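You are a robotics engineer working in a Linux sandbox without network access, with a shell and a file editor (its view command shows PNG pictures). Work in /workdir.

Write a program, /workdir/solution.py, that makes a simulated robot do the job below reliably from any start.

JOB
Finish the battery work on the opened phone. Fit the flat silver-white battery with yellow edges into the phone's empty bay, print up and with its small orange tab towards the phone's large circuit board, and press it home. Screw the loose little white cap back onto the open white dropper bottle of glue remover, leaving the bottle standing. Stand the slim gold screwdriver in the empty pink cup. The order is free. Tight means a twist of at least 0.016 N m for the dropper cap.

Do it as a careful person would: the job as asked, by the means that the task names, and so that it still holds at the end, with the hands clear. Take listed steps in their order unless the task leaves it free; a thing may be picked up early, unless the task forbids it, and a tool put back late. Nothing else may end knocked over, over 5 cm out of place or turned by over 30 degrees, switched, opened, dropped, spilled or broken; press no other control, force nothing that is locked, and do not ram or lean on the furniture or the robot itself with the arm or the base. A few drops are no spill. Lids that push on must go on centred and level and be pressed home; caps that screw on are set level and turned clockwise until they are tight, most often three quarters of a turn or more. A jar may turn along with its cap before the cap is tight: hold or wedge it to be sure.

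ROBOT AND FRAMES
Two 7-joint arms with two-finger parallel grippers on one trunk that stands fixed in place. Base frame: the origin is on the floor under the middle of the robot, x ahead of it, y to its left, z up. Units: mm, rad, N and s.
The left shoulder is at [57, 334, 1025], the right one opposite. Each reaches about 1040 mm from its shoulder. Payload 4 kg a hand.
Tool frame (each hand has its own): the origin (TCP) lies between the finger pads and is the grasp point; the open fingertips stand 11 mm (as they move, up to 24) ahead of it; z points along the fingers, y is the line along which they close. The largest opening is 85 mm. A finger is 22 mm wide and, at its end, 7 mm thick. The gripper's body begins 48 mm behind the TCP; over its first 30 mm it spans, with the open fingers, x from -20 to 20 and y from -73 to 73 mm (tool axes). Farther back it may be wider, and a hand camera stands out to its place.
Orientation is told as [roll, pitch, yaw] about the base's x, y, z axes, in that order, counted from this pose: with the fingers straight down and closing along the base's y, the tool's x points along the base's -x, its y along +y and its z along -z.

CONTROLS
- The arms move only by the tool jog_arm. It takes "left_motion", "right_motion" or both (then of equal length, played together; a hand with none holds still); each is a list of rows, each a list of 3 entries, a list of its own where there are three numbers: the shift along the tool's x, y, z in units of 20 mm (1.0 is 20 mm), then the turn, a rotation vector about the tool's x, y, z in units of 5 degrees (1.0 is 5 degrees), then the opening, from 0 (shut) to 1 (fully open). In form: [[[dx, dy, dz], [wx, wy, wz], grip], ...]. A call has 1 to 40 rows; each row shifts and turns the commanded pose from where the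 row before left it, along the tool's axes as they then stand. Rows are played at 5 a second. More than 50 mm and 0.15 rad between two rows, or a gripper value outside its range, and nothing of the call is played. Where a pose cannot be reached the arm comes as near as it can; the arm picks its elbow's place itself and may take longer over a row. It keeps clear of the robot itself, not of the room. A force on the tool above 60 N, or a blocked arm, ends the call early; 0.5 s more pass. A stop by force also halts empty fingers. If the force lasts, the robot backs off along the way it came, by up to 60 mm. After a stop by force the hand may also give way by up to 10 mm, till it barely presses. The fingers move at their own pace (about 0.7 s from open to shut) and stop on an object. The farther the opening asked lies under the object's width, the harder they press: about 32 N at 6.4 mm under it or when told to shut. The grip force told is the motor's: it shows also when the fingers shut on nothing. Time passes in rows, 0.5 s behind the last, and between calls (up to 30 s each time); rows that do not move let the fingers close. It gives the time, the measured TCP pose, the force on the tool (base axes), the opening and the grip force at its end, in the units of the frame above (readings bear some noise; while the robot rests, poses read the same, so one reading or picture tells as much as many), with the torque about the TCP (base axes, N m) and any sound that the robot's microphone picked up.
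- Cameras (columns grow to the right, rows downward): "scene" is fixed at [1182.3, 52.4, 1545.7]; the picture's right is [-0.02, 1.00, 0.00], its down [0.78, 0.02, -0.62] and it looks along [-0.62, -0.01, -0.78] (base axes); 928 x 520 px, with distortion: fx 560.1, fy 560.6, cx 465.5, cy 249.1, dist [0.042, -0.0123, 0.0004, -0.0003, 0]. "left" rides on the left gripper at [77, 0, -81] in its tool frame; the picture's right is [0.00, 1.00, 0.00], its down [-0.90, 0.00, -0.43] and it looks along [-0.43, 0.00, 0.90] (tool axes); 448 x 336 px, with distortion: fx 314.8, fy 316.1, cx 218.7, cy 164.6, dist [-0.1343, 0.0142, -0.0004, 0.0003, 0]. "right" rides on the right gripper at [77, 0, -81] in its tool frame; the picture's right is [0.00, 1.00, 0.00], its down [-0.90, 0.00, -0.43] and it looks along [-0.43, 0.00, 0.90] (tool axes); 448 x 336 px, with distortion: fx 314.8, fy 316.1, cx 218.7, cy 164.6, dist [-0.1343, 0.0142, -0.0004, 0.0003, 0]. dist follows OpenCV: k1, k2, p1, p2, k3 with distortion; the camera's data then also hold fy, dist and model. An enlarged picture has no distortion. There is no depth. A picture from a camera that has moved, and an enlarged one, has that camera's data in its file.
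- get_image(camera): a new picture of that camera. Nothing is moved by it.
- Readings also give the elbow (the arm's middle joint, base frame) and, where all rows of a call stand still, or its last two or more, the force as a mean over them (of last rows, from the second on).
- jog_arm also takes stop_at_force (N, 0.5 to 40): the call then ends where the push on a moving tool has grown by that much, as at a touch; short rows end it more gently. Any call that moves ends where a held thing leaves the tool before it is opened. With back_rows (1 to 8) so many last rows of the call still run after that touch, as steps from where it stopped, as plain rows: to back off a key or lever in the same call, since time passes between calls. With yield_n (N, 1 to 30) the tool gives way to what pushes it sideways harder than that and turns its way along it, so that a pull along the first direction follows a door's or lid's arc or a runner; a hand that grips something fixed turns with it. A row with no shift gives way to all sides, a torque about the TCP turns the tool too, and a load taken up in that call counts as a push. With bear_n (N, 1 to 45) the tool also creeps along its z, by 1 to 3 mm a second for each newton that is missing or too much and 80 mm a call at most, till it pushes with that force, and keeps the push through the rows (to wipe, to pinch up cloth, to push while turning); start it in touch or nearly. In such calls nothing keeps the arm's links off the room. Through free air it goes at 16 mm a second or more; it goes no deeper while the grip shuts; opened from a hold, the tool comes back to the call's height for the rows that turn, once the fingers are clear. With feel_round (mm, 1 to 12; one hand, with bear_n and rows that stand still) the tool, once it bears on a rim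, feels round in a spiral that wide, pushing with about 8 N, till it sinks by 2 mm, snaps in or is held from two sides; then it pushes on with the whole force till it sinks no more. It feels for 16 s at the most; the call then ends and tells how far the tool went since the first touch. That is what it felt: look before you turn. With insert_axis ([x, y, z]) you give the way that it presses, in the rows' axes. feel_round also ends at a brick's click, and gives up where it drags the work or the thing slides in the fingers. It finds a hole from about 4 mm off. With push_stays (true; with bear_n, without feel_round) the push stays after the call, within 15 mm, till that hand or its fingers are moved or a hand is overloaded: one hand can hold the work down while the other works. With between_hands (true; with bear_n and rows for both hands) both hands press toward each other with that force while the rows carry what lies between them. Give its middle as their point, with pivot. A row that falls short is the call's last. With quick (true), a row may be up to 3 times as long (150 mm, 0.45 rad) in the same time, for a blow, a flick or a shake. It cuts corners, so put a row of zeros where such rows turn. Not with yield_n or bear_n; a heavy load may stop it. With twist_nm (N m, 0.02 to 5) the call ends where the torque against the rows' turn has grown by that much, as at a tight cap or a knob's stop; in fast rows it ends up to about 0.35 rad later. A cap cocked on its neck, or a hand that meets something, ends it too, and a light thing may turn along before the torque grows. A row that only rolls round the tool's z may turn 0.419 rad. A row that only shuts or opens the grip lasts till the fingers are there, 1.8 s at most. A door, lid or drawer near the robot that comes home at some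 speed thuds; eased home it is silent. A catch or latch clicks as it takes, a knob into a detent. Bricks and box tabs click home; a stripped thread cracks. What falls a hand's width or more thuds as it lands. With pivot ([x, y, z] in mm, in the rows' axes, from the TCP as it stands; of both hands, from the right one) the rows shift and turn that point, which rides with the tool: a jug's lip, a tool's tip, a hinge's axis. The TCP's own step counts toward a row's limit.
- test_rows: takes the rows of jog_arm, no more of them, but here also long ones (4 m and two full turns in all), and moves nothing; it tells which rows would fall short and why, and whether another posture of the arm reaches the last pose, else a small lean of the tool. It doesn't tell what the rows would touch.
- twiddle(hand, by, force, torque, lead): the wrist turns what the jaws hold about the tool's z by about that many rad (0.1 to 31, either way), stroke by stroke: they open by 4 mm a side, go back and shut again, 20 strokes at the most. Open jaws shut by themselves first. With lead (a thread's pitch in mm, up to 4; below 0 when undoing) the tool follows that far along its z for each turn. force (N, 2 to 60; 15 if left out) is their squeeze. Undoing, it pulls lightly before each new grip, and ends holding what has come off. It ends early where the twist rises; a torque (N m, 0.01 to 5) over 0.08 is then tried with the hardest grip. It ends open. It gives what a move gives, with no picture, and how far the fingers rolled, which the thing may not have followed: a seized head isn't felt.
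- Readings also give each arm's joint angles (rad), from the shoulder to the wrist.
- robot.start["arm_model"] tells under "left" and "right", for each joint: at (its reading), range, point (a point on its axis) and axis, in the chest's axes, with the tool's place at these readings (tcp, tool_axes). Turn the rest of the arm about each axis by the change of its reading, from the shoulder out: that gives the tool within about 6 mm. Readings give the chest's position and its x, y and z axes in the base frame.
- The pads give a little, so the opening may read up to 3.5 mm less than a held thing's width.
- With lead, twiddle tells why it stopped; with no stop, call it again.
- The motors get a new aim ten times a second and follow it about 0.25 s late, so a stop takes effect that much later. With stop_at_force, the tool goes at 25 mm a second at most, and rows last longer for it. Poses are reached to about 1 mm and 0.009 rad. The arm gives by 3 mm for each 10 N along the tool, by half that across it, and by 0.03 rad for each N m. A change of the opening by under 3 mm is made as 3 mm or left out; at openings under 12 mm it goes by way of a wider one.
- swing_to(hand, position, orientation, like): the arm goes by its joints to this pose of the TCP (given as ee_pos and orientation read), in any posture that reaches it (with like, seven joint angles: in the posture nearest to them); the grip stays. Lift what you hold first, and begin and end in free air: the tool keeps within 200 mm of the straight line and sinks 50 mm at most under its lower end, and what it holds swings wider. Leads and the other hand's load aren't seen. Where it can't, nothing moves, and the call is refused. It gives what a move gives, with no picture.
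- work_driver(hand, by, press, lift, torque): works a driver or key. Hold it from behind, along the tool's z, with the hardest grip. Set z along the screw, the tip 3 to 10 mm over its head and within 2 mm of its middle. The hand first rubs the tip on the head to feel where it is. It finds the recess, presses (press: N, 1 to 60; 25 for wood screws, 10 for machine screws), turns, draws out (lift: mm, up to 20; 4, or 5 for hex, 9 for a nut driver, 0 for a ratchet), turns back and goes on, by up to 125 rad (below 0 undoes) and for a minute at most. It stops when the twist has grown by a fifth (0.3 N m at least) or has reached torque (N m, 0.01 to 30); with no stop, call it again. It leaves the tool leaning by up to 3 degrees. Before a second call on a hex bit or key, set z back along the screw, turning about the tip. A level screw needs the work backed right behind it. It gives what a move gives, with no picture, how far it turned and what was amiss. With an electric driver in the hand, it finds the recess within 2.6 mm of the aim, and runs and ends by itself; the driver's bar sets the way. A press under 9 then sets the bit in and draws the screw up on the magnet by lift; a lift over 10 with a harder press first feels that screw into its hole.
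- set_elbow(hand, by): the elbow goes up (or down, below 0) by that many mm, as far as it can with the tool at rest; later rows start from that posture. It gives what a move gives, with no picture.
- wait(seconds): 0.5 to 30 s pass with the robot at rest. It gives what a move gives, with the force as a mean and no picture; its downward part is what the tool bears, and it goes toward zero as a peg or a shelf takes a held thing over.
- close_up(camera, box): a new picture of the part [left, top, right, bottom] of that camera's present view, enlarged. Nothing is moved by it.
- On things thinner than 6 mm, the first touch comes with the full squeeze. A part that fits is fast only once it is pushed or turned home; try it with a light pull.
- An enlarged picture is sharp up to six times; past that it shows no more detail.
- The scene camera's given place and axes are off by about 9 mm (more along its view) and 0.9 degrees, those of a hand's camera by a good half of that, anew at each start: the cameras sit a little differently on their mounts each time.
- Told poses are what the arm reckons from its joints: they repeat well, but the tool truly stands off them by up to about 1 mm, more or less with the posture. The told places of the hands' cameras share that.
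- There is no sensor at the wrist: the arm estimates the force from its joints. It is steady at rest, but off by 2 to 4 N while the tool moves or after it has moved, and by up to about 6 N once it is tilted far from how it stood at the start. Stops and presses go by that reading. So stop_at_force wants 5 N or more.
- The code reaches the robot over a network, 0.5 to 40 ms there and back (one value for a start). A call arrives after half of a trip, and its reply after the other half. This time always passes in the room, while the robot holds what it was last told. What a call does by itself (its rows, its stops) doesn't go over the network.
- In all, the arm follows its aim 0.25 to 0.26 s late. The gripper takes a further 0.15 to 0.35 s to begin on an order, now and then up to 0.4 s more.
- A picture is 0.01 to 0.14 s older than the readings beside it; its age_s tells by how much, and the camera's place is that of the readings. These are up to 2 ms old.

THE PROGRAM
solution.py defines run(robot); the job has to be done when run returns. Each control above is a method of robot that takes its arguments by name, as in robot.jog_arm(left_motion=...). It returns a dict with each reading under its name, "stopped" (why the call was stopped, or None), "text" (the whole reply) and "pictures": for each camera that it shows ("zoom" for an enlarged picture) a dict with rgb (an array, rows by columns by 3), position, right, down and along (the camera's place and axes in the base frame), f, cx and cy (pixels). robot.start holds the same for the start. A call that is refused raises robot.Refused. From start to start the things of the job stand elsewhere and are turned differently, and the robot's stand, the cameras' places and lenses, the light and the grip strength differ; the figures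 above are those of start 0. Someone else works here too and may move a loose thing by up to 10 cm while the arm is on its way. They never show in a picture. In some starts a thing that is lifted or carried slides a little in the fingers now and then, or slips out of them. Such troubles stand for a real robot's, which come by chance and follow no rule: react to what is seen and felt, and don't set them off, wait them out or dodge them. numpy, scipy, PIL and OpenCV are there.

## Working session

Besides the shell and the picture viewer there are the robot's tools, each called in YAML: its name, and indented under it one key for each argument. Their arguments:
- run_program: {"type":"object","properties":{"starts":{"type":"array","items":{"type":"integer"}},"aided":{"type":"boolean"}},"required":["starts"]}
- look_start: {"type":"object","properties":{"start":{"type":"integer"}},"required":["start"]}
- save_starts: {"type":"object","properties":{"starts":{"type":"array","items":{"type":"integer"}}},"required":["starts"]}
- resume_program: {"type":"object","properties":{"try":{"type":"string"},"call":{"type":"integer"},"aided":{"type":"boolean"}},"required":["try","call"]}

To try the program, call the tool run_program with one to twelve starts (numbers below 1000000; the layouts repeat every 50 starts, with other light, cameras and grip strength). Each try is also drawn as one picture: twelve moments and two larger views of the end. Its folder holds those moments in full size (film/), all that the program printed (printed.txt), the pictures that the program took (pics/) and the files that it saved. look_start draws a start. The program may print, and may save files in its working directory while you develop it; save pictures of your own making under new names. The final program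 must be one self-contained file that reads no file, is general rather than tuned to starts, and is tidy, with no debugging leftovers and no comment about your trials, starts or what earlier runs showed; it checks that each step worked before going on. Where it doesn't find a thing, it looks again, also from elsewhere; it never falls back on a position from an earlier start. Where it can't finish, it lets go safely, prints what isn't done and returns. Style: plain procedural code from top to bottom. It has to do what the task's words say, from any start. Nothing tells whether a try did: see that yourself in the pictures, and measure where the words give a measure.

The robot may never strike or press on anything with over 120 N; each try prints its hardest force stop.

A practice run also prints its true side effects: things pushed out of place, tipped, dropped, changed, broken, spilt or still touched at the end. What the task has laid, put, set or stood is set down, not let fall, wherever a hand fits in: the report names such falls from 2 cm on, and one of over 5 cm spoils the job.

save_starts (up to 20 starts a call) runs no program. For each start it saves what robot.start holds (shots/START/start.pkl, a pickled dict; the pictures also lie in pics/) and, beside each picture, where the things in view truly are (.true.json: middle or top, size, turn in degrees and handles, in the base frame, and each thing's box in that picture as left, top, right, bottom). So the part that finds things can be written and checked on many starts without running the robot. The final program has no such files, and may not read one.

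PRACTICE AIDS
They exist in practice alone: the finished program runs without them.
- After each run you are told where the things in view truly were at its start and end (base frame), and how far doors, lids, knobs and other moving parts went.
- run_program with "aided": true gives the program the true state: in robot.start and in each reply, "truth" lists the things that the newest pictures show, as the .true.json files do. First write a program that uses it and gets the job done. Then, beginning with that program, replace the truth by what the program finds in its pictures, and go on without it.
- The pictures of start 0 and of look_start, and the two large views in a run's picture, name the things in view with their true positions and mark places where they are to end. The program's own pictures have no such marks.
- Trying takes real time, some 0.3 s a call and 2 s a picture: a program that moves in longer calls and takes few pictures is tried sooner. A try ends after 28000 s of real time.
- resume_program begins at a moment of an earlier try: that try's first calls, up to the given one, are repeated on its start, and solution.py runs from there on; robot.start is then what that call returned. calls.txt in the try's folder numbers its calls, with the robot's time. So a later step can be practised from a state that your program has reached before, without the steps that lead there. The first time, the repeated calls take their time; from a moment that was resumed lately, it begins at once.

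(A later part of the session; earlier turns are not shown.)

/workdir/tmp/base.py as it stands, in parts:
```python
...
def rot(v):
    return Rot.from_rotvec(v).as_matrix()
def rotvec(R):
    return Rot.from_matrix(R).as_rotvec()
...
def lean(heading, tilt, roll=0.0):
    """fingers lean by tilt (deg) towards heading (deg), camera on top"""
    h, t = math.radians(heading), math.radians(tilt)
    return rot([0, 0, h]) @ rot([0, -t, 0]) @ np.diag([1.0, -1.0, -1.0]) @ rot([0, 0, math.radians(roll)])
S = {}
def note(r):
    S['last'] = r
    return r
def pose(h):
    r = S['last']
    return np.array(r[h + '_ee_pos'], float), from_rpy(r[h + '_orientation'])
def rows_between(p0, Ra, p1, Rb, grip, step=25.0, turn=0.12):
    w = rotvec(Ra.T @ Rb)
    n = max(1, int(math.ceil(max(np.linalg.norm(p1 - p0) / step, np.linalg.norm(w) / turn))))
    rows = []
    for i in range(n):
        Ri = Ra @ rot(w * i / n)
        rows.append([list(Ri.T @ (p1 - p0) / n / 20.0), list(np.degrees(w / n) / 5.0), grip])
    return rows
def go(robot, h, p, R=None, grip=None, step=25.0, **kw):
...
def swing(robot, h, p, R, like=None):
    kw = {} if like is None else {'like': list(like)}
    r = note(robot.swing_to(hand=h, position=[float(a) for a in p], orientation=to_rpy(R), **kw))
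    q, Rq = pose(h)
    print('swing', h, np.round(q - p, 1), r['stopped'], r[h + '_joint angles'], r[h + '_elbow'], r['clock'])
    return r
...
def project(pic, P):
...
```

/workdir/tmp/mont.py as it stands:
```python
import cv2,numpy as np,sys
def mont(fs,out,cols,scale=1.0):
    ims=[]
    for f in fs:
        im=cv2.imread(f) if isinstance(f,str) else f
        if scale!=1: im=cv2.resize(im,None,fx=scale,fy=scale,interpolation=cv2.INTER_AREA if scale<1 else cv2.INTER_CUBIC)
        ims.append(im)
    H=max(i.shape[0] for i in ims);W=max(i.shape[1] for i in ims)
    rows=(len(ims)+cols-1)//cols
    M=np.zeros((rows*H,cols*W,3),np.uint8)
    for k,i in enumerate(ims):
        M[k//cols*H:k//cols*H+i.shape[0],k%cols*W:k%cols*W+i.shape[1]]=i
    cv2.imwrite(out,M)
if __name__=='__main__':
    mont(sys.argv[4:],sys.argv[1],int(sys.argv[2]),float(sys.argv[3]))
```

```bash
cd /workdir; cat > tmp/show.py <<'E'
import pickle,sys,cv2
sys.path.insert(0,'/workdir/tmp')
from mont import mont
L=pickle.load(open(sys.argv[1]+'/log.pkl','rb'))
tags=sys.argv[2].split(',')
ims=[l['pic']['rgb'][...,::-1].copy() for l in L if l['tag'] in tags]
if len(sys.argv)>6: ims=eval('ims['+sys.argv[6]+']')
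mont(ims,'/workdir/tmp/'+sys.argv[5]+'.png',int(sys.argv[3]),float(sys.argv[4]))
print(len(ims))
E
python3 tmp/show.py runs/004_start1 phonez 4 1 m1; python3 tmp/show.py runs/004_start1 batz,capz,botz 4 1 m2
```

```text
12
12
```

View /workdir/tmp/m1.png

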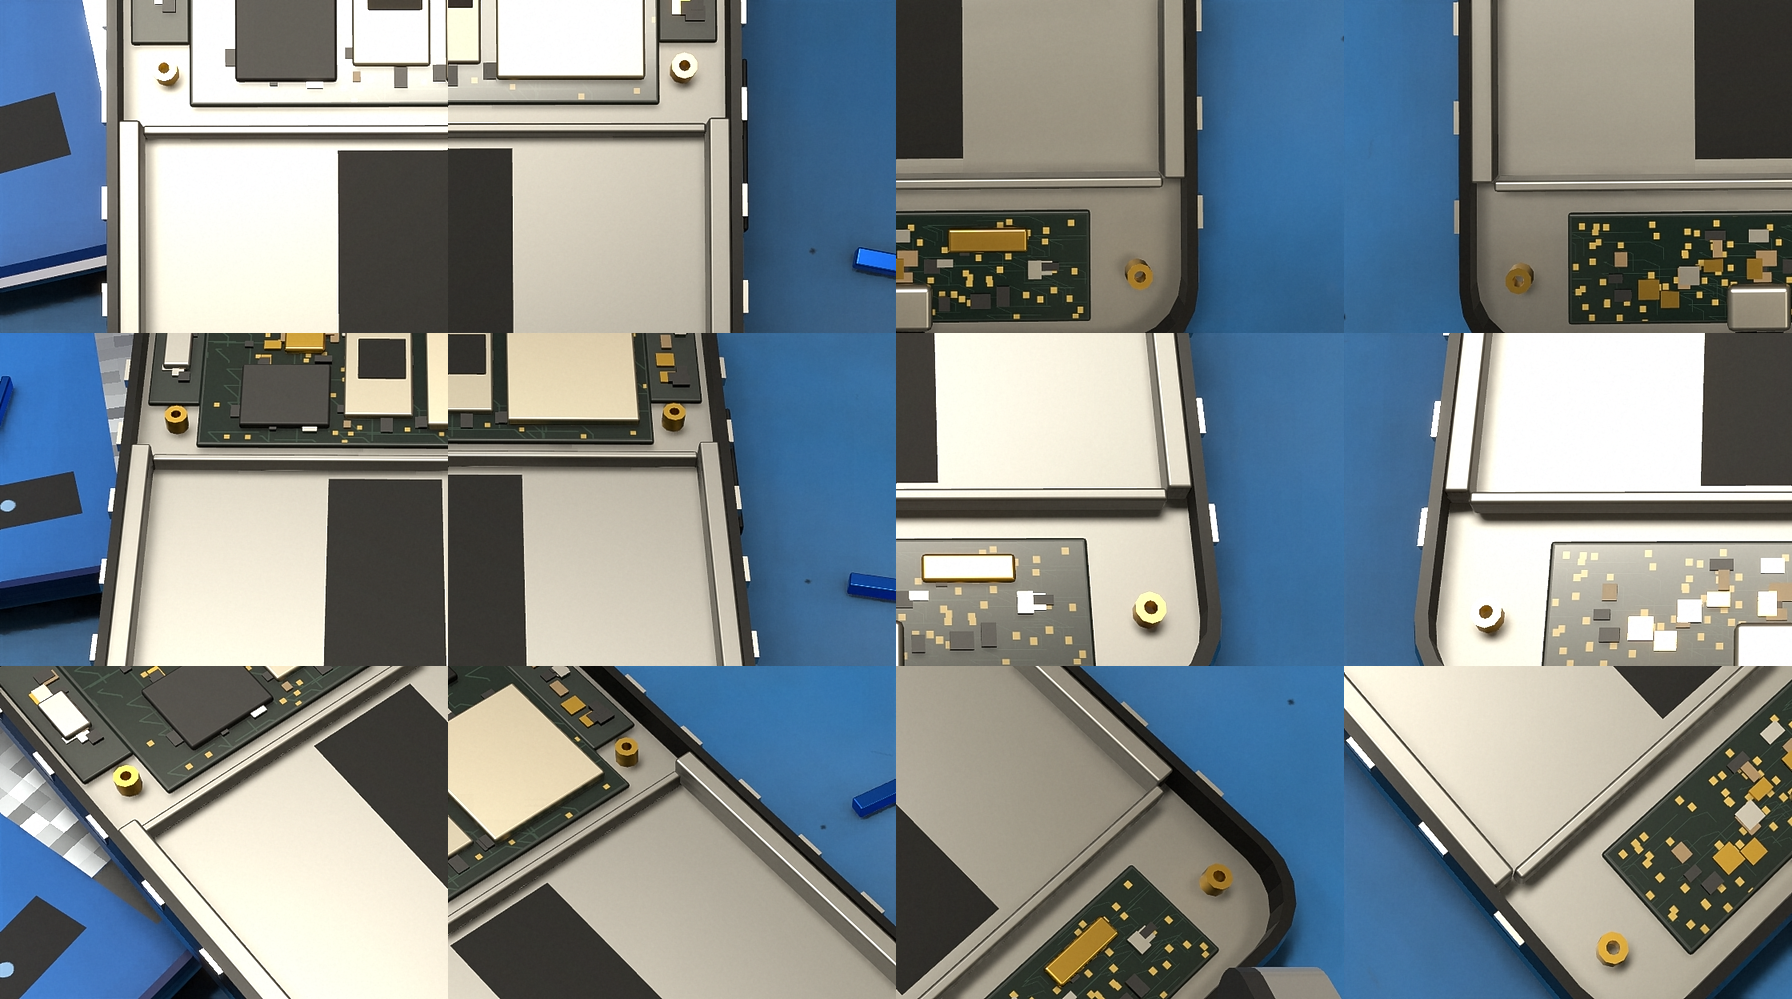

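View /workdir/tmp/m2.png

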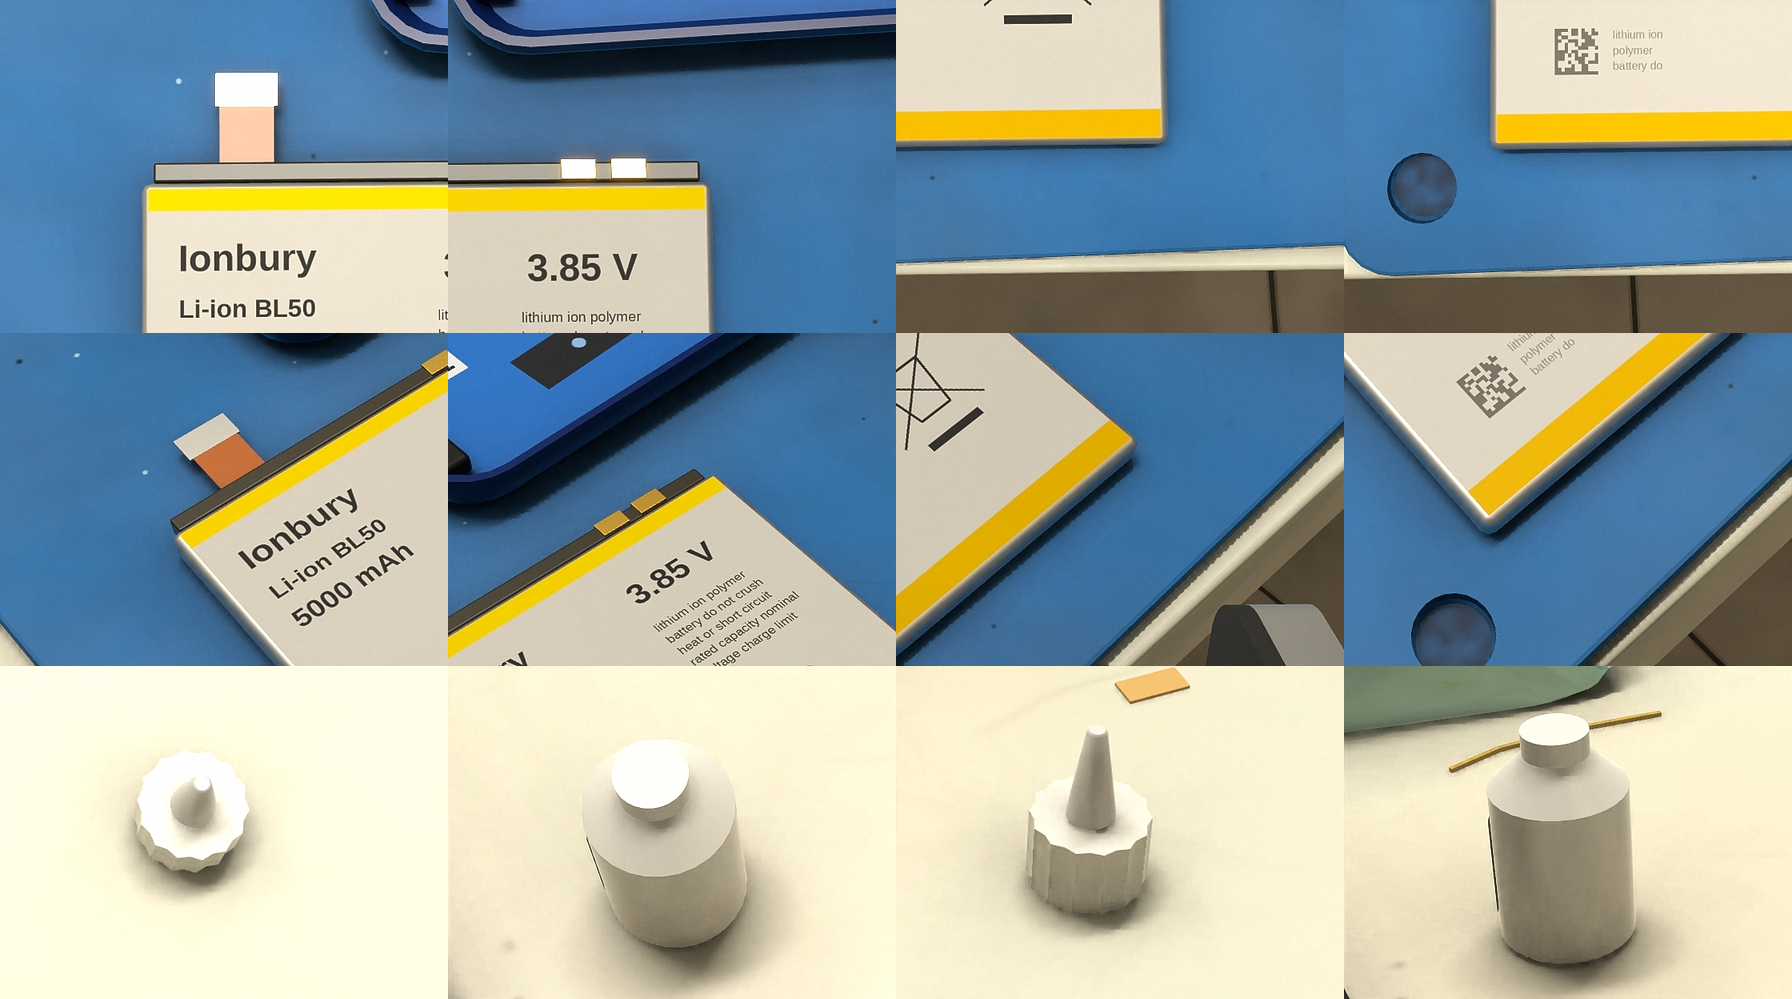

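```bash
cd /workdir; cat > tmp/cal.py <<'E'
import sys; sys.path.insert(0,'/workdir/tmp')
from base import *
import time
def axes(pic):
    A=np.column_stack([pic['right'],pic['down'],pic['along']])
    U,_,V=np.linalg.svd(A); return U@V
def corrected(pic,d):
    A=axes(pic); q=dict(pic); q['position']=pic['position']+A@d[3:]; A=A@rot(d[:3])
    q['right'],q['down'],q['along']=A.T; return q
def normalized(pic,uv):
    uv=np.asarray(uv,float).reshape(-1,2)
    K=np.array([[pic['f'],0,pic['cx']],[0,pic.get('fy',pic['f']),pic['cy']],[0,0,1]])
    return cv2.undistortPointsIter(uv[:,None],K,np.asarray(pic.get('dist',np.zeros(5)),float),None,None,(3,20,1e-9))[:,0]
def rays(pic,uv):
    n=normalized(pic,uv); d=np.c_[n,np.ones(len(n))]@np.array([pic['right'],pic['down'],pic['along']])
    return d/np.linalg.norm(d,axis=1)[:,None]
def on_plane(pic,uv,z):
    d=rays(pic,uv); return pic['position']+d*((z-pic['position'][2])/d[:,2])[:,None]
def plan_view(pic,c,half,z,res):
    n=int(2*half/res); g=(np.arange(n)-(n-1)/2)*res
    P=np.stack(np.broadcast_arrays(c[0]-g[:,None],c[1]-g[None,:],z),-1)
    uv=project(pic,P).astype(np.float32)
    d=P-pic['position']; ok=(d@pic['along'])>0.7*np.linalg.norm(d,axis=-1)
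    H,W=pic['rgb'].shape[:2]
    ok&=(uv[...,0]>2)&(uv[...,0]<W-3)&(uv[...,1]>2)&(uv[...,1]<H-3)
    ok&=~((uv[...,1]>205)&(np.abs(uv[...,0]-pic['cx'])>85))
    return cv2.remap(pic['rgb'],uv[...,0],uv[...,1],cv2.INTER_CUBIC),ok,uv
def triangulate(C,D):
    M=np.eye(3)-D[:,:,None]*D[:,None,:]
    return np.linalg.solve(M.sum(0),np.einsum('nij,nj->i',M,C))
def tracks(pics,c,z=765):
    V=[plan_view(p,c,170,z,0.6) for p in pics]
    G=[cv2.cvtColor(v[0],cv2.COLOR_RGB2GRAY) for v in V]
    ok=[cv2.erode(v[1].astype(np.uint8),np.ones((25,25),np.uint8)) for v in V]
    pts=cv2.goodFeaturesToTrack(G[0],150,0.02,10,mask=ok[0],blockSize=7)[:,0].astype(int)
    obs=[];r=11;s=30
    for k,(x,y) in enumerate(pts):
        if min(x,y)<r+s or max(x,y)>=len(G[0])-r-s: continue
        T=G[0][y-r:y+r+1,x-r:x+r+1]; o=[(0,V[0][2][y,x])]
        for i in range(1,len(pics)):
            m=cv2.matchTemplate(G[i][y-r-s:y+r+s+1,x-r-s:x+r+s+1],T,cv2.TM_CCOEFF_NORMED)
            _,best,_,(a,b)=cv2.minMaxLoc(m)
            if best<0.85 or min(a,b)==0 or max(a,b)==2*s or not ok[i][y+b-s,x+a-s]: continue
            fa=0.5*(m[b,a-1]-m[b,a+1])/(m[b,a-1]-2*best+m[b,a+1]); fb=0.5*(m[b-1,a]-m[b+1,a])/(m[b-1,a]-2*best+m[b+1,a])
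            u=[cv2.getRectSubPix(np.ascontiguousarray(V[i][2][...,j]),(1,1),(x+a-s+fa,y+b-s+fb))[0,0] for j in (0,1)]
            o.append((i,u))
        if len(o)>=3: obs.append(o)
    return obs
def calibrate(pics,c,sp=0.3,sr=0.0007,verbose=True):
    obs=tracks(pics,c)
    n=len(pics);N=len(obs)
    X=np.zeros((N,n,3));W=np.zeros((N,n))
    X[...,2]=1
    for k,o in enumerate(obs):
        for i,u in o: X[k,i,:2]=normalized(pics[i],u)[0];W[k,i]=1
    X/=np.linalg.norm(X,axis=-1,keepdims=True)
    A=np.array([axes(p) for p in pics]);C0=np.array([p['position'] for p in pics])
    def errs(x,W):
        e=x[6:].reshape(n,6)
        B=A@Rot.from_rotvec(e[:,:3]).as_matrix()@rot(x[:3]);C=C0+A@x[3:6]+e[:,3:]
        D=np.einsum('nij,knj->kni',B,X)
        M=(np.eye(3)-D[...,None]*D[...,None,:])
        MW=M*W[...,None,None]
        P=np.linalg.solve(MW.sum(1)+1e-9*np.eye(3),np.einsum('knij,nj->ki',MW,C)[...,None])[...,0]
        d=P[:,None]-C
        return np.einsum('knij,knj->kni',M,d)/np.linalg.norm(d,axis=-1,keepdims=True)*315,P
    x=np.zeros(6+6*n);pr=np.r_[[0.01]*3,[5]*3,([sr]*3+[sp]*3)*n]
    w=W.copy()
    for sc in [4,2,1,0.6,0.5,0.5]:
        f=lambda x:np.r_[(errs(x,w)[0]*np.sqrt(w)[...,None]).ravel()/0.3,x/pr]
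        sol=least_squares(f,x,x_scale=pr,max_nfev=4);x=sol.x
        for _ in range(3):
            e=np.linalg.norm(errs(x,w)[0],axis=-1)
            w=W/(1+(e/sc)**2)**2
    P=errs(x,w)[1]
    if verbose:
        sd=np.sqrt(np.diag(np.linalg.inv(sol.jac.T@sol.jac)))
        print('tracks',N,'obs',W.sum(0),'inl',((e<0.7)&(W>0)).sum(0),'med',np.median(e[W>0]).round(2))
        print('rot deg',np.degrees(x[:3]).round(2),'t',x[3:6].round(2),'sd',np.degrees(sd[:3]).round(2),sd[3:6].round(2))
        if verbose>1: print(np.c_[np.degrees(x[6:].reshape(n,6)[:,:3]),x[6:].reshape(n,6)[:,3:]].round(2))
    return x[:6],P[(w>0.4).sum(1)>=3],x[6:].reshape(n,6)
if __name__=='__main__':
    L=pickle.load(open(sys.argv[1]+'/log.pkl','rb'))
    pics=[l['pic'] for l in L if l['tag']=='cal']
    t=time.time();d,P,e=calibrate(pics,[830,40],verbose=2);print(time.time()-t)
    b=(abs(P[:,0]-811)<42)&(abs(P[:,1]-85)<30);print(P[b,2].round(1))
    pics=[l['pic'] for l in L if l['tag'] in('cal','phone','bat','cap')]
    d,P,e=calibrate(pics,[830,40],verbose=2)
    b=(abs(P[:,0]-811)<42)&(abs(P[:,1]-85)<30);print(P[b,2].round(1))
E
python3 tmp/cal.py runs/004_start1
```

```text
tracks 107 obs [107.  99.  66.  89.  71.  63.] inl [92 87 62 75 64 47] med 0.1
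rot deg [-0.33  0.16  0.44] t [ 2.76  1.06 -0.26] sd [0.07 0.08 0.16] [0.42 0.39 4.95]
[[-0.    0.01  0.01 -0.1  -0.19 -0.13]
 [-0.02  0.    0.   -0.08 -0.13 -0.23]
 [ 0.    0.   -0.01  0.11  0.06 -0.07]
 [-0.   -0.   -0.02  0.01  0.05  0.06]
 [ 0.   -0.01  0.02 -0.02  0.22  0.1 ]
 [ 0.02 -0.    0.    0.09 -0.01  0.26]]
0.7150485515594482
[767.  766.8 766.8 767.1 767.1 766.9 767.2 767. ]
tracks 110 obs [110. 100.  68.  89.  71.  63.  47.  35.  51.  42.  41.  41.  26.] inl [94 87 63 76 63 45 33 26 43 34 31 31 18] med 0.12
rot deg [-0.38  0.12  0.48] t [ 3.04  0.69 -8.96] sd [0.05 0.04 0.06] [0.28 0.29 0.44]
[[-0.01  0.01  0.01 -0.12 -0.33 -0.15]
 [-0.03  0.02  0.01 -0.15 -0.3  -0.28]
 [ 0.01  0.01 -0.01  0.06 -0.06 -0.08]
 [-0.   -0.01 -0.01 -0.04  0.07  0.02]
 [ 0.   -0.02  0.01 -0.13  0.26  0.08]
 [-0.01  0.01  0.   -0.2   0.03  0.12]
 [-0.01  0.01 -0.01 -0.05  0.13 -0.27]
 [ 0.05  0.01  0.    0.22 -0.25  0.72]
 [-0.01 -0.02 -0.03 -0.02  0.3  -0.08]
 [-0.   -0.01  0.    0.12  0.03 -0.17]
 [-0.01 -0.01  0.01  0.17  0.12  0.04]
 [ 0.01  0.01  0.01 -0.07 -0.03  0.09]
 [ 0.   -0.01  0.    0.2   0.03 -0.04]]
[766.5 766.1 765.9 766.6 766.5 766.5 766.4 766.6 766.5]
```

```bash
cd /workdir; cat > tmp/meas.py <<'E'
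from cal import *
from scipy.ndimage import map_coordinates
L=pickle.load(open('/workdir/runs/004_start1/log.pkl','rb'))
pics=[l['pic'] for l in L if l['tag'] in('cal','phone','bat','cap')]
d,P,e=calibrate(pics,[830,40],verbose=0)
k=-1
for l in L:
    if l['tag'] in('cal','phone','bat','cap'): k+=1
    if k>=0:
        q=corrected(l['pic'],d); q['position']=q['position']+e[k,3:]; l['c']=q
def edges(pic,img,P,Nn,reach,step=0.02):
    s=np.arange(-reach,reach+1e-6,step)
    uv=project(pic,P[:,None]+s[None,:,None]*Nn[:,None])
    H,W=img.shape
    ok=((uv[...,0]>1)&(uv[...,0]<W-2)&(uv[...,1]>1)&(uv[...,1]<H-2)).all(1)
    v=map_coordinates(cv2.GaussianBlur(img,(0,0),1.0),[uv[...,1],uv[...,0]],order=3,mode='nearest')
    g=np.gradient(v,axis=1); j=g.argmax(1)
    return uv[np.arange(len(P)),j],ok
def rect(x0,x1,hw,n=30):
    t=np.linspace(0.06,0.94,n);P=[];N=[];D=[]
    for sy in(1,-1):
        P+=[[x0+(x1-x0)*a,sy*hw,0] for a in t];N+=[[0,sy,0]]*n
    for x,sx in((x0,-1),(x1,1)):
        P+=[[x,(2*a-1)*hw,0] for a in t];N+=[[sx,0,0]]*n
    return np.array(P,float),np.array(N,float)
def fit(pics,chan,model,x,reaches):
    for reach in reaches:
        O=[]
        for p in pics:
            P,N=model(x[6:]);R=rot(x[3:6])
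            uv,ok=edges(p,chan(p['rgb'].astype(np.float32)),P@R.T+x[:3],N@R.T,reach)
            if ok.sum(): O.append((p,rays(p,uv[ok]),ok))
        def f(x):
            P,N=model(x[6:]);R=rot(x[3:6]);r=[]
            for p,D,ok in O:
                C=(p['position']-x[:3])@R;Dl=D@R
                Q=C+Dl*((P[ok,2]-C[2])/Dl[:,2])[:,None]
                r.append(((Q-P[ok])*N[ok]).sum(1))
            return np.concatenate(r)
        s=least_squares(f,x,loss='cauchy',f_scale=0.15);x=s.x
    print(x[:3].round(2),np.degrees(Rot.from_rotvec(x[3:6]).as_euler('xyz')).round(2),x[6:].round(2),'med',np.median(abs(s.fun)).round(3))
    return x
ph=[l['c'] for l in L if l['tag']=='phonez']
xp=fit(ph,lambda a:np.log(a.mean(2)+20),lambda q:rect(-q[0],q[0],q[1]),np.r_[835,-34.5,769,Rot.from_euler('xyz',[0,-4,-9],degrees=True).as_rotvec(),42,6.5],[3,2,1,0.5])
ba=[l['c'] for l in L if l['tag']=='batz']
def bands(q):
    a=rect(q[0]-q[1],q[0],q[3]);b=rect(-q[0],-q[0]+q[2],q[3])
    return np.r_[a[0],b[0]],np.r_[a[1],b[1]]
xb=fit(ba,lambda a:-(a[...,:2].min(2)-a[...,2]),bands,np.r_[809,85,767,0,0,0,42,3,3.5,31],[2.5,1.5,1,0.5])
def rectify(p,x,c,half,z,res=0.04):
    R=rot(x[3:6]);n=int(2*half/res);g=(np.arange(n)-(n-1)/2)*res
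    Q=np.stack(np.broadcast_arrays(c[0]-g[:,None],c[1]-g[None,:],z),-1)
    uv=project(p,Q@R.T+x[:3]).astype(np.float32)
    im=cv2.remap(p['rgb'],uv[...,0],uv[...,1],cv2.INTER_CUBIC)[...,::-1].copy()
    for a in range(int(math.ceil(c[0]-half)),int(c[0]+half)+1):
        y=int((c[0]-a)/res+(n-1)/2);cv2.line(im,(0,y),(25,y),(0,0,255),1);cv2.putText(im,str(a),(26,y+4),0,0.35,(0,0,255))
    for a in range(int(math.ceil(c[1]-half)),int(c[1]+half)+1):
        y=int((c[1]-a)/res+(n-1)/2);cv2.line(im,(y,0),(y,25),(0,0,255),1);cv2.putText(im,str(abs(a)),(y-7,36),0,0.35,(0,0,255))
    return im
if __name__=='__main__':
    from mont import mont
    ims=[rectify(ph[i],xp,c,6,0,0.03) for i,c in [(0,(43,32)),(4,(43,32)),(8,(43,32)),(9,(43,-32)),(2,(-43,-32)),(6,(-43,-32)),(10,(-43,-32)),(11,(-43,32))]]
    ims+=[rectify(ba[i],xb,c,6,0,0.03) for i,c in [(0,(43,29)),(4,(43,29)),(2,(-41,-29)),(7,(-41,29))]]
    mont(ims,'/workdir/tmp/m1.png',4)
E
cd tmp; python3 meas.py
```

```text
[835.53 -35.11 770.  ] [ 3.89 -3.55 -9.16] [40.87  8.22] med 0.138
[809.82  84.21 767.  ] [-0.44 -0.25 -0.05] [41.35  2.89  3.47 30.34] med 0.059
```

View /workdir/tmp/m1.png

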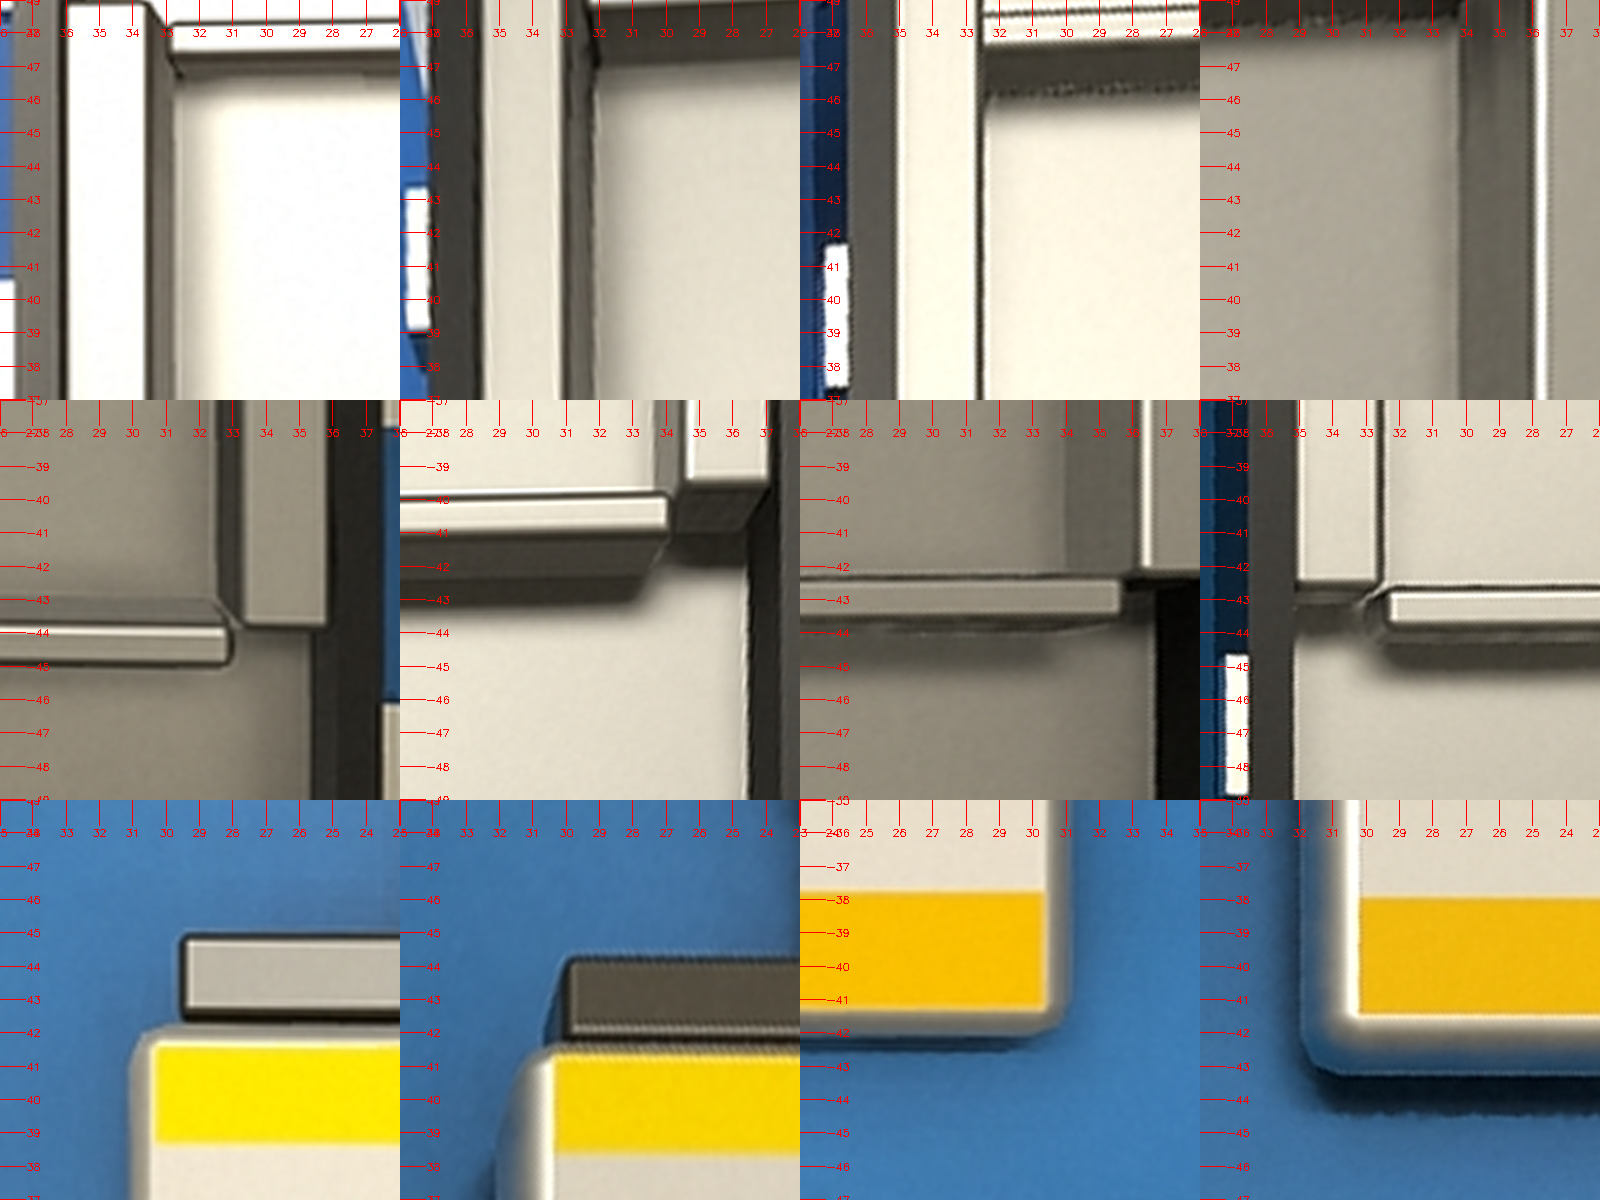

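```bash
cd /workdir; cat > tmp/e3.py <<'E'
def run(robot):
    note(robot.start)
    swing(robot, 'left', [600, 200, 1000], lean(-10, 25))
    def sh(t, p, R):
        q, Rq = pose('left'); r = S['last']
        print('  ', t, np.round(q - p, 2), np.round(np.degrees(rotvec(Rq @ R.T)), 2), r['left_ft_force'], r['left_ft_torque'], r['clock'])
    for p, R in [([780, 100, 900], lean(-10, 30)), ([800, 0, 850], lean(-20, 40))]:
        p = np.array(p, float)
        go(robot, 'left', p, R)
        for i in range(3):
            note(robot.wait(seconds=0.5)); sh('wait', p, R)
        note(robot.jog_arm(left_motion=[[[0, 0, 0], [0, 0, 0], 1.0]])); sh('zero', p, R)
        for i in range(3):
            p0, Ra = pose('left')
            note(robot.jog_arm(left_motion=rows_between(p0, Ra, p, R, 1.0))); sh('corr', p, R)
        for i in range(4):
            note(robot.jog_arm(left_motion=[[list(R.T @ [0.3 / 20, 0, 0]), [0, 0, 0], 1.0]])); sh('+0.3x', p, R)
        for i in range(3):
            note(robot.jog_arm(left_motion=[[list(R.T @ [0, 0, -2 / 20]), [0, 0, 0], 1.0]])); sh('-2z', p, R)
        for i in range(3):
            note(robot.jog_arm(left_motion=[[list(R.T @ [0, 2 / 20, 0]), [0, 0, 0], 1.0]])); sh('+2y', p, R)
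    r = robot.test_rows(left_motion=rows_between(*pose('left'), np.array([950., -100, 800]), lean(0, 10), 1.0))
    print(r)
E
cat tmp/base.py tmp/e3.py > solution.py
```

```text
(no output)
```

run_program:
  starts: [1]

```text
start 1: the program ran to its end; ended at 40 s after 38 calls; force stops 0; side effects: none; picture: runs/005_start1/film.png
truly, at the start (base frame, mm): opened phone middle [851.0, -37.0, 772.0], turned -99.0 degrees; glue remover bottle middle [864.0, 225.0, 779.0], turned 62.0 degrees; precision screwdriver middle [775.0, -153.0, 767.0], turned 0.0 degrees; cup top [825.0, -160.0, 767.0], turned -90.0 degrees; temperature down key middle [793.0, -273.0, 868.0], slid to -0.0 (shut 0.0, open 2.0); temperature up key middle [783.0, -295.0, 868.0], slid to -0.0 (shut 0.0, open 2.0); air flow dial middle [783.0, -282.0, 834.0], turned to 120.0 degrees (shut 0.0, open 240.0); hot air handpiece middle [780.0, -389.0, 854.0], turned -108.0 degrees; pen cup middle [825.0, -160.0, 793.0], turned -90.0 degrees; charging port board middle [782.0, -26.0, 768.0], turned -99.0 degrees; glue wad middle [831.0, -194.0, 763.0], turned -91.0 degrees; near clamp screw middle [786.0, 293.0, 772.0], turned to -0.0 degrees (shut -3240.0, open 3240.0); hot air station middle [838.0, -351.0, 843.0], turned -114.0 degrees; volume key middle [858.0, -100.0, 764.0], turned -90.0 degrees; dropper cap middle [790.0, 200.0, 770.0], turned -90.0 degrees; earthing lead middle [744.0, -350.0, 701.0]
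truly, at the end (base frame, mm): opened phone middle [851.0, -37.0, 772.0], turned -99.0 degrees; glue remover bottle middle [864.0, 225.0, 779.0], turned 62.0 degrees; precision screwdriver middle [775.0, -153.0, 767.0], turned 0.0 degrees; cup top [825.0, -160.0, 767.0], turned -90.0 degrees; charging port board middle [782.0, -26.0, 768.0], turned -99.0 degrees; repair mat middle [851.0, -24.0, 761.0], turned -88.0 degrees; phone battery middle [817.0, 85.0, 765.0], turned -90.0 degrees; main board middle [906.0, -46.0, 776.0], turned -99.0 degrees; phone back cover middle [912.0, 6.0, 767.0], turned -87.0 degrees; sim tray middle [915.0, 29.0, 765.0], turned -104.0 degrees; volume key middle [858.0, -100.0, 764.0], turned -90.0 degrees; pen cup middle [825.0, -160.0, 793.0], turned -90.0 degrees; foam scrap middle [897.0, 148.0, 761.0], turned -90.0 degrees; seal scrap middle [966.0, -42.0, 761.0], turned -90.0 degrees; glue tube middle [1003.0, -5.0, 867.0], turned -90.0 degrees; stubby screwdriver middle [1005.0, -24.0, 820.0], turned -90.0 degrees
truly, parts that move: temperature down key slides from 0 (shut) to 2 (open) mm: -0 at the start, -0 to -0 on the way, -0 at the end; temperature up key slides from 0 (shut) to 2 (open) mm: -0 at the start, -0 to -0 on the way, -0 at the end; air flow dial turns from 0 (shut) to 240 (open) degrees: 120 at the start, 120 to 120 on the way, 120 at the end; near clamp screw turns from -3240 (shut) to 3240 (open) degrees: -0 at the start, -0 to -0 on the way, -0 at the end; near holder jaw slides from -18 (shut) to 18 (open) mm: 0 at the start, 0 to 0 on the way, 0 at the end
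 -0.23] [0.4, -0.5, -0.6] [0.05, 0.08, 0.05] 20.2
   -2z [ 0.8  0.7 -3.5] [ 0.13  0.19 -0.23] [-0.4, 0.9, 0.0] [-0.09, 0.0, -0.05] 20.9
   -2z [ 0.7  0.8 -6.6] [ 0.13  0.19 -0.23] [-0.1, 0.7, 1.0] [-0.04, 0.09, -0.04] 21.6
   +2y [ 0.8  2.2 -5.5] [ 0.13  0.19 -0.23] [0.2, 0.4, 0.0] [-0.01, 0.02, -0.03] 22.4
   +2y [ 0.6  4.4 -5.5] [ 0.11  0.07 -0.23] [0.9, 0.6, 0.6] [-0.03, 0.13, -0.11] 23.1
   +2y [ 0.9  6.2 -6. ] [ 0.13  0.19 -0.23] [1.0, -0.1, 1.4] [0.08, 0.19, -0.08] 23.9
go left [800.   0. 850.] err [0.2 0.9 1.1] [0.  0.  0.2] None F [-0.9, 1.3, -0.3] T [-0.04, -0.16, -0.19] w 85.2 0.0 q [0.518, 0.977, 0.168, 1.178, -0.187, 0.298, 0.028] t 26.2
   wait [0.1 0.9 1. ] [0.   0.01 0.2 ] [-0.9, 1.3, -0.4] [-0.05, -0.17, -0.19] 27.2
   wait [0.1 0.9 1. ] [0.   0.01 0.2 ] [-0.9, 1.3, -0.4] [-0.05, -0.17, -0.18] 28.2
   wait [0.1 0.9 1. ] [0.   0.01 0.2 ] [-0.9, 1.3, -0.4] [-0.05, -0.18, -0.19] 29.3
   zero [-0.5  0.6 -0.9] [0.   0.01 0.31] [0.1, 1.4, 0.8] [-0.04, 0.06, -0.21] 30.8
   corr [0.5 0.1 0.8] [ 0.    0.01 -0.26] [-0.7, 1.9, 0.2] [-0.12, -0.11, -0.29] 31.5
   corr [-0.4 -0.7  0.1] [ 0.    0.01 -0.26] [-1.1, 1.9, -0.1] [-0.13, -0.18, -0.27] 32.2
   corr [ 0.1 -0.1 -0.1] [0.   0.01 0.31] [-1.8, 2.6, -0.3] [-0.27, -0.31, -0.28] 33.0
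   +0.3x [ 0.2 -0.   0.1] [0.   0.01 0.2 ] [-1.8, 2.6, -0.4] [-0.27, -0.31, -0.28] 33.7
   +0.3x [1.2 0.4 0.7] [0.   0.01 0.2 ] [-1.4, 2.5, -0.9] [-0.23, -0.33, -0.28] 34.5
   +0.3x [0.8 0.6 0.1] [0.   0.01 0.2 ] [-1.5, 2.5, -0.8] [-0.24, -0.32, -0.28] 35.2
   +0.3x [0.8 0.5 0.3] [0.   0.01 0.2 ] [-1.4, 2.5, -0.9] [-0.24, -0.33, -0.28] 35.9
   -2z [ 1.1  0.6 -2.1] [0.   0.01 0.2 ] [-1.1, 1.6, -0.1] [-0.1, -0.2, -0.18] 36.7
   -2z [ 1.   0.8 -4.1] [0.   0.01 0.2 ] [0.1, 0.9, 0.4] [0.0, -0.03, -0.11] 37.4
   -2z [ 1.2  0.5 -6.1] [0.   0.01 0.2 ] [0.7, 0.1, 0.3] [0.08, 0.02, -0.02] 38.1
   +2y [ 1.3  2.2 -6. ] [0.   0.01 0.2 ] [0.8, -0.4, 0.0] [0.1, -0.03, 0.0] 38.9
   +2y [ 1.   4.9 -6. ] [0.   0.01 0.2 ] [0.6, 0.7, 0.7] [-0.02, 0.0, -0.09] 39.6
   +2y [ 1.5  6.5 -6.2] [0.   0.01 0.2 ] [0.3, 1.1, 0.0] [-0.08, -0.08, -0.1] 40.4
{'stopped': None, 'text': 'left hand would fall short: row 4, 5, 6, 7, 8 (row 4: joint 4 at its end (1 is at the shoulder); short by 22.0 mm and 0.07 rad; no clear posture reaches the last pose from here)', 'left hand would fall short': 'row 4, 5, 6, 7, 8 (row 4: joint 4 at its end (1 is at the shoulder); short by 22.0 mm and 0.07 rad; no clear posture reaches the last pose from here)', 'pictures': {}}
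```

```bash
cd /workdir; cat runs/005*/printed.txt | cut -c1-900
```

```text
swing left [ 0.1 -0.1 -0.1] None [0.469, 0.349, 0.295, 1.696, -0.133, 0.672, 0.045] [192.0, 269.1, 1420.2] 7.9
go left [780. 100. 900.] err [-1.   0.1 -0.4] [ 0.1  0.2 -0.2] None F [0.2, 0.9, -1.4] T [-0.12, -0.09, -0.13] w 85.2 0.1 q [0.466, 0.86, 0.26, 1.155, -0.19, 0.63, -0.042] t 10.4
   wait [-1.   0.2 -0.7] [ 0.13  0.19 -0.23] [-0.8, 0.5, -2.1] [-0.06, -0.24, -0.1] 11.5
   wait [-0.9  0.2 -0.5] [ 0.13  0.19 -0.23] [-0.8, 0.6, -2.2] [-0.07, -0.25, -0.1] 12.5
   wait [-0.9  0.2 -0.6] [ 0.13  0.19 -0.23] [-0.8, 0.5, -2.1] [-0.06, -0.24, -0.1] 13.5
   zero [-0.9  0.2 -0.6] [ 0.13  0.19 -0.23] [-0.8, 0.5, -2.1] [-0.06, -0.24, -0.1] 14.3
   corr [ 0.7 -0.2  0.5] [-0.16 -0.05  0.14] [-0.5, 1.0, -1.0] [-0.09, -0.08, -0.13] 15.0
   corr [ 0.2 -0.1 -0.2] [-0.16 -0.05  0.14] [-0.2, 1.3, 0.4] [-0.12, 0.04, -0.15] 15.8
   corr [-0.4  0.8 -0.4] [ 0.18  0.18 -0.32] [1.2, 0.0, 0.4] [0.03, 0.2, -0.01] 16.5
   +0.3x [-0.7  0.3 -0.7] [ 0.13  0.19 -0.23] [1.0, 0.1, 0.1] [0.03, 0.17, -0.02] 17.2
   +0.3x [-0.7  0.3 -0.6] [ 0.13  0.19 -0.23] [1.0, 0.1, 0.2] [0.02, 0.18, -0.02] 18.0
   +0.3x [ 0.   0.9 -0.2] [ 0.13  0.19 -0.23] [0.3, -0.9, 0.5] [0.13, 0.13, 0.05] 18.7
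   +0.3x [-0.1  0.8 -0.4] [ 0.13  0.19 -0.23] [0.3, -0.8, 0.6] [0.13, 0.13, 0.04] 19.4
   -2z [ 0.7  0.7 -2.3] [ 0.13  0.19 -0.23] [0.4, -0.5, -0.6] [0.05, 0.08, 0.05] 20.2
   -2z [ 0.8  0.7 -3.5] [ 0.13  0.19 -0.23] [-0.4, 0.9, 0.0] [-0.09, 0.0, -0.05] 20.9
   -2z [ 0.7  0.8 -6.6] [ 0.13  0.19 -0.23] [-0.1, 0.7, 1.0] [-0.04, 0.09, -0.04] 21.6
   +2y [ 0.8  2.2 -5.5] [ 0.13  0.19 -0.23] [0.2, 0.4, 0.0] [-0.01, 0.02, -0.03] 22.4
   +2y [ 0.6  4.4 -5.5] [ 0.11  0.07 -0.23] [0.9, 0.6, 0.6] [-0.03, 0.13, -0.11] 23.1
   +2y [ 0.9  6.2 -6. ] [ 0.13  0.19 -0.23] [1.0, -0.1, 1.4] [0.08, 0.19, -0.08] 23.9
go left [800.   0. 850.] err [0.2 0.9 1.1] [0.  0.  0.2] None F [-0.9, 1.3, -0.3] T [-0.04, -0.16, -0.19] w 85.2 0.0 q [0.518, 0.977, 0.168, 1.178, -0.187, 0.298, 0.028] t 26.2
   wait [0.1 0.9 1. ] [0.   0.01 0.2 ] [-0.9, 1.3, -0.4] [-0.05, -0.17, -0.19] 27.2
   wait [0.1 0.9 1. ] [0.   0.01 0.2 ] [-0.9, 1.3, -0.4] [-0.05, -0.17, -0.18] 28.2
   wait [0.1 0.9 1. ] [0.   0.01 0.2 ] [-0.9, 1.3, -0.4] [-0.05, -0.18, -0.19] 29.3
   zero [-0.5  0.6 -0.9] [0.   0.01 0.31] [0.1, 1.4, 0.8] [-0.04, 0.06, -0.21] 30.8
   corr [0.5 0.1 0.8] [ 0.    0.01 -0.26] [-0.7, 1.9, 0.2] [-0.12, -0.11, -0.29] 31.5
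   corr [-0.4 -0.7  0.1] [ 0.    0.01 -0.26] [-1.1, 1.9, -0.1] [-0.13, -0.18, -0.27] 32.2
   corr [ 0.1 -0.1 -0.1] [0.   0.01 0.31] [-1.8, 2.6, -0.3] [-0.27, -0.31, -0.28] 33.0
   +0.3x [ 0.2 -0.   0.1] [0.   0.01 0.2 ] [-1.8, 2.6, -0.4] [-0.27, -0.31, -0.28] 33.7
   +0.3x [1.2 0.4 0.7] [0.   0.01 0.2 ] [-1.4, 2.5, -0.9] [-0.23, -0.33, -0.28] 34.5
   +0.3x [0.8 0.6 0.1] [0.   0.01 0.2 ] [-1.5, 2.5, -0.8] [-0.24, -0.32, -0.28] 35.2
   +0.3x [0.8 0.5 0.3] [0.   0.01 0.2 ] [-1.4, 2.5, -0.9] [-0.24, -0.33, -0.28] 35.9
   -2z [ 1.1  0.6 -2.1] [0.   0.01 0.2 ] [-1.1, 1.6, -0.1] [-0.1, -0.2, -0.18] 36.7
   -2z [ 1.   0.8 -4.1] [0.   0.01 0.2 ] [0.1, 0.9, 0.4] [0.0, -0.03, -0.11] 37.4
   -2z [ 1.2  0.5 -6.1] [0.   0.01 0.2 ] [0.7, 0.1, 0.3] [0.08, 0.02, -0.02] 38.1
   +2y [ 1.3  2.2 -6. ] [0.   0.01 0.2 ] [0.8, -0.4, 0.0] [0.1, -0.03, 0.0] 38.9
   +2y [ 1.   4.9 -6. ] [0.   0.01 0.2 ] [0.6, 0.7, 0.7] [-0.02, 0.0, -0.09] 39.6
   +2y [ 1.5  6.5 -6.2] [0.   0.01 0.2 ] [0.3, 1.1, 0.0] [-0.08, -0.08, -0.1] 40.4
{'stopped': None, 'text': 'left hand would fall short: row 4, 5, 6, 7, 8 (row 4: joint 4 at its end (1 is at the shoulder); short by 22.0 mm and 0.07 rad; no clear posture reaches the last pose from here)', 'left hand would fall short': 'row 4, 5, 6, 7, 8 (row 4: joint 4 at its end (1 is at the shoulder); short by 22.0 mm and 0.07 rad; no clear posture reaches the last pose from here)', 'pictures': {}}
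```

```bash
cd /workdir/tmp; cat > meas2.py <<'E'
from meas import *
from mont import mont
cp=[l['c'] for l in L if l['tag']=='capz'];bt=[l['c'] for l in L if l['tag']=='botz']
def circ(q,r,z,n=40):
    a=np.linspace(0,2*np.pi,n,endpoint=False);N=np.c_[np.cos(a),np.sin(a),0*a]
    return N*r+[0,0,z],N
# triangulate hand-picked points
def tri(pics,uvs):
    return triangulate(np.array([p['position'] for p in pics]),np.array([rays(p,u)[0] for p,u in zip(pics,uvs)]))
print('cap tip',tri(cp,[(203,783-666),(1097-896,730-666)]))
print('neck top',tri(bt,[(650-448,773-666),(1554-1344,729-666)]))
def draw(p,c,prof,sc=2):
    im=cv2.resize(p['rgb'][...,::-1],None,fx=sc,fy=sc,interpolation=cv2.INTER_CUBIC)
    for r,z in prof:
        for u in project(p,circ(0,r,z,60)[0]+c): cv2.circle(im,tuple(((u+.5)*sc-.5).round().astype(int)),1,(0,0,255),-1)
    return im
c=tri(cp,[(203,783-666),(1097-896,730-666)]);b=tri(bt,[(650-448,773-666),(1554-1344,729-666)])
c[2]-=21;b[2]-=38
mont([draw(p,c,[(6.8,0),(6.8,9),(2.8,9),(1.1,20.7)]) for p in cp]+[draw(p,b,[(11.5,1),(11.5,28),(5.3,34),(5.3,38)]) for p in bt],'m1.png',2)
E
python3 meas2.py
```

```text
[835.53 -35.11 770.  ] [ 3.89 -3.55 -9.16] [40.87  8.22] med 0.138
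[809.82  84.21 767.  ] [-0.44 -0.25 -0.05] [41.35  2.89  3.47 30.34] med 0.059
cap tip [789.71975947 199.09191431 780.51270231]
neck top [863.87226014 223.84885073 797.30896039]
```

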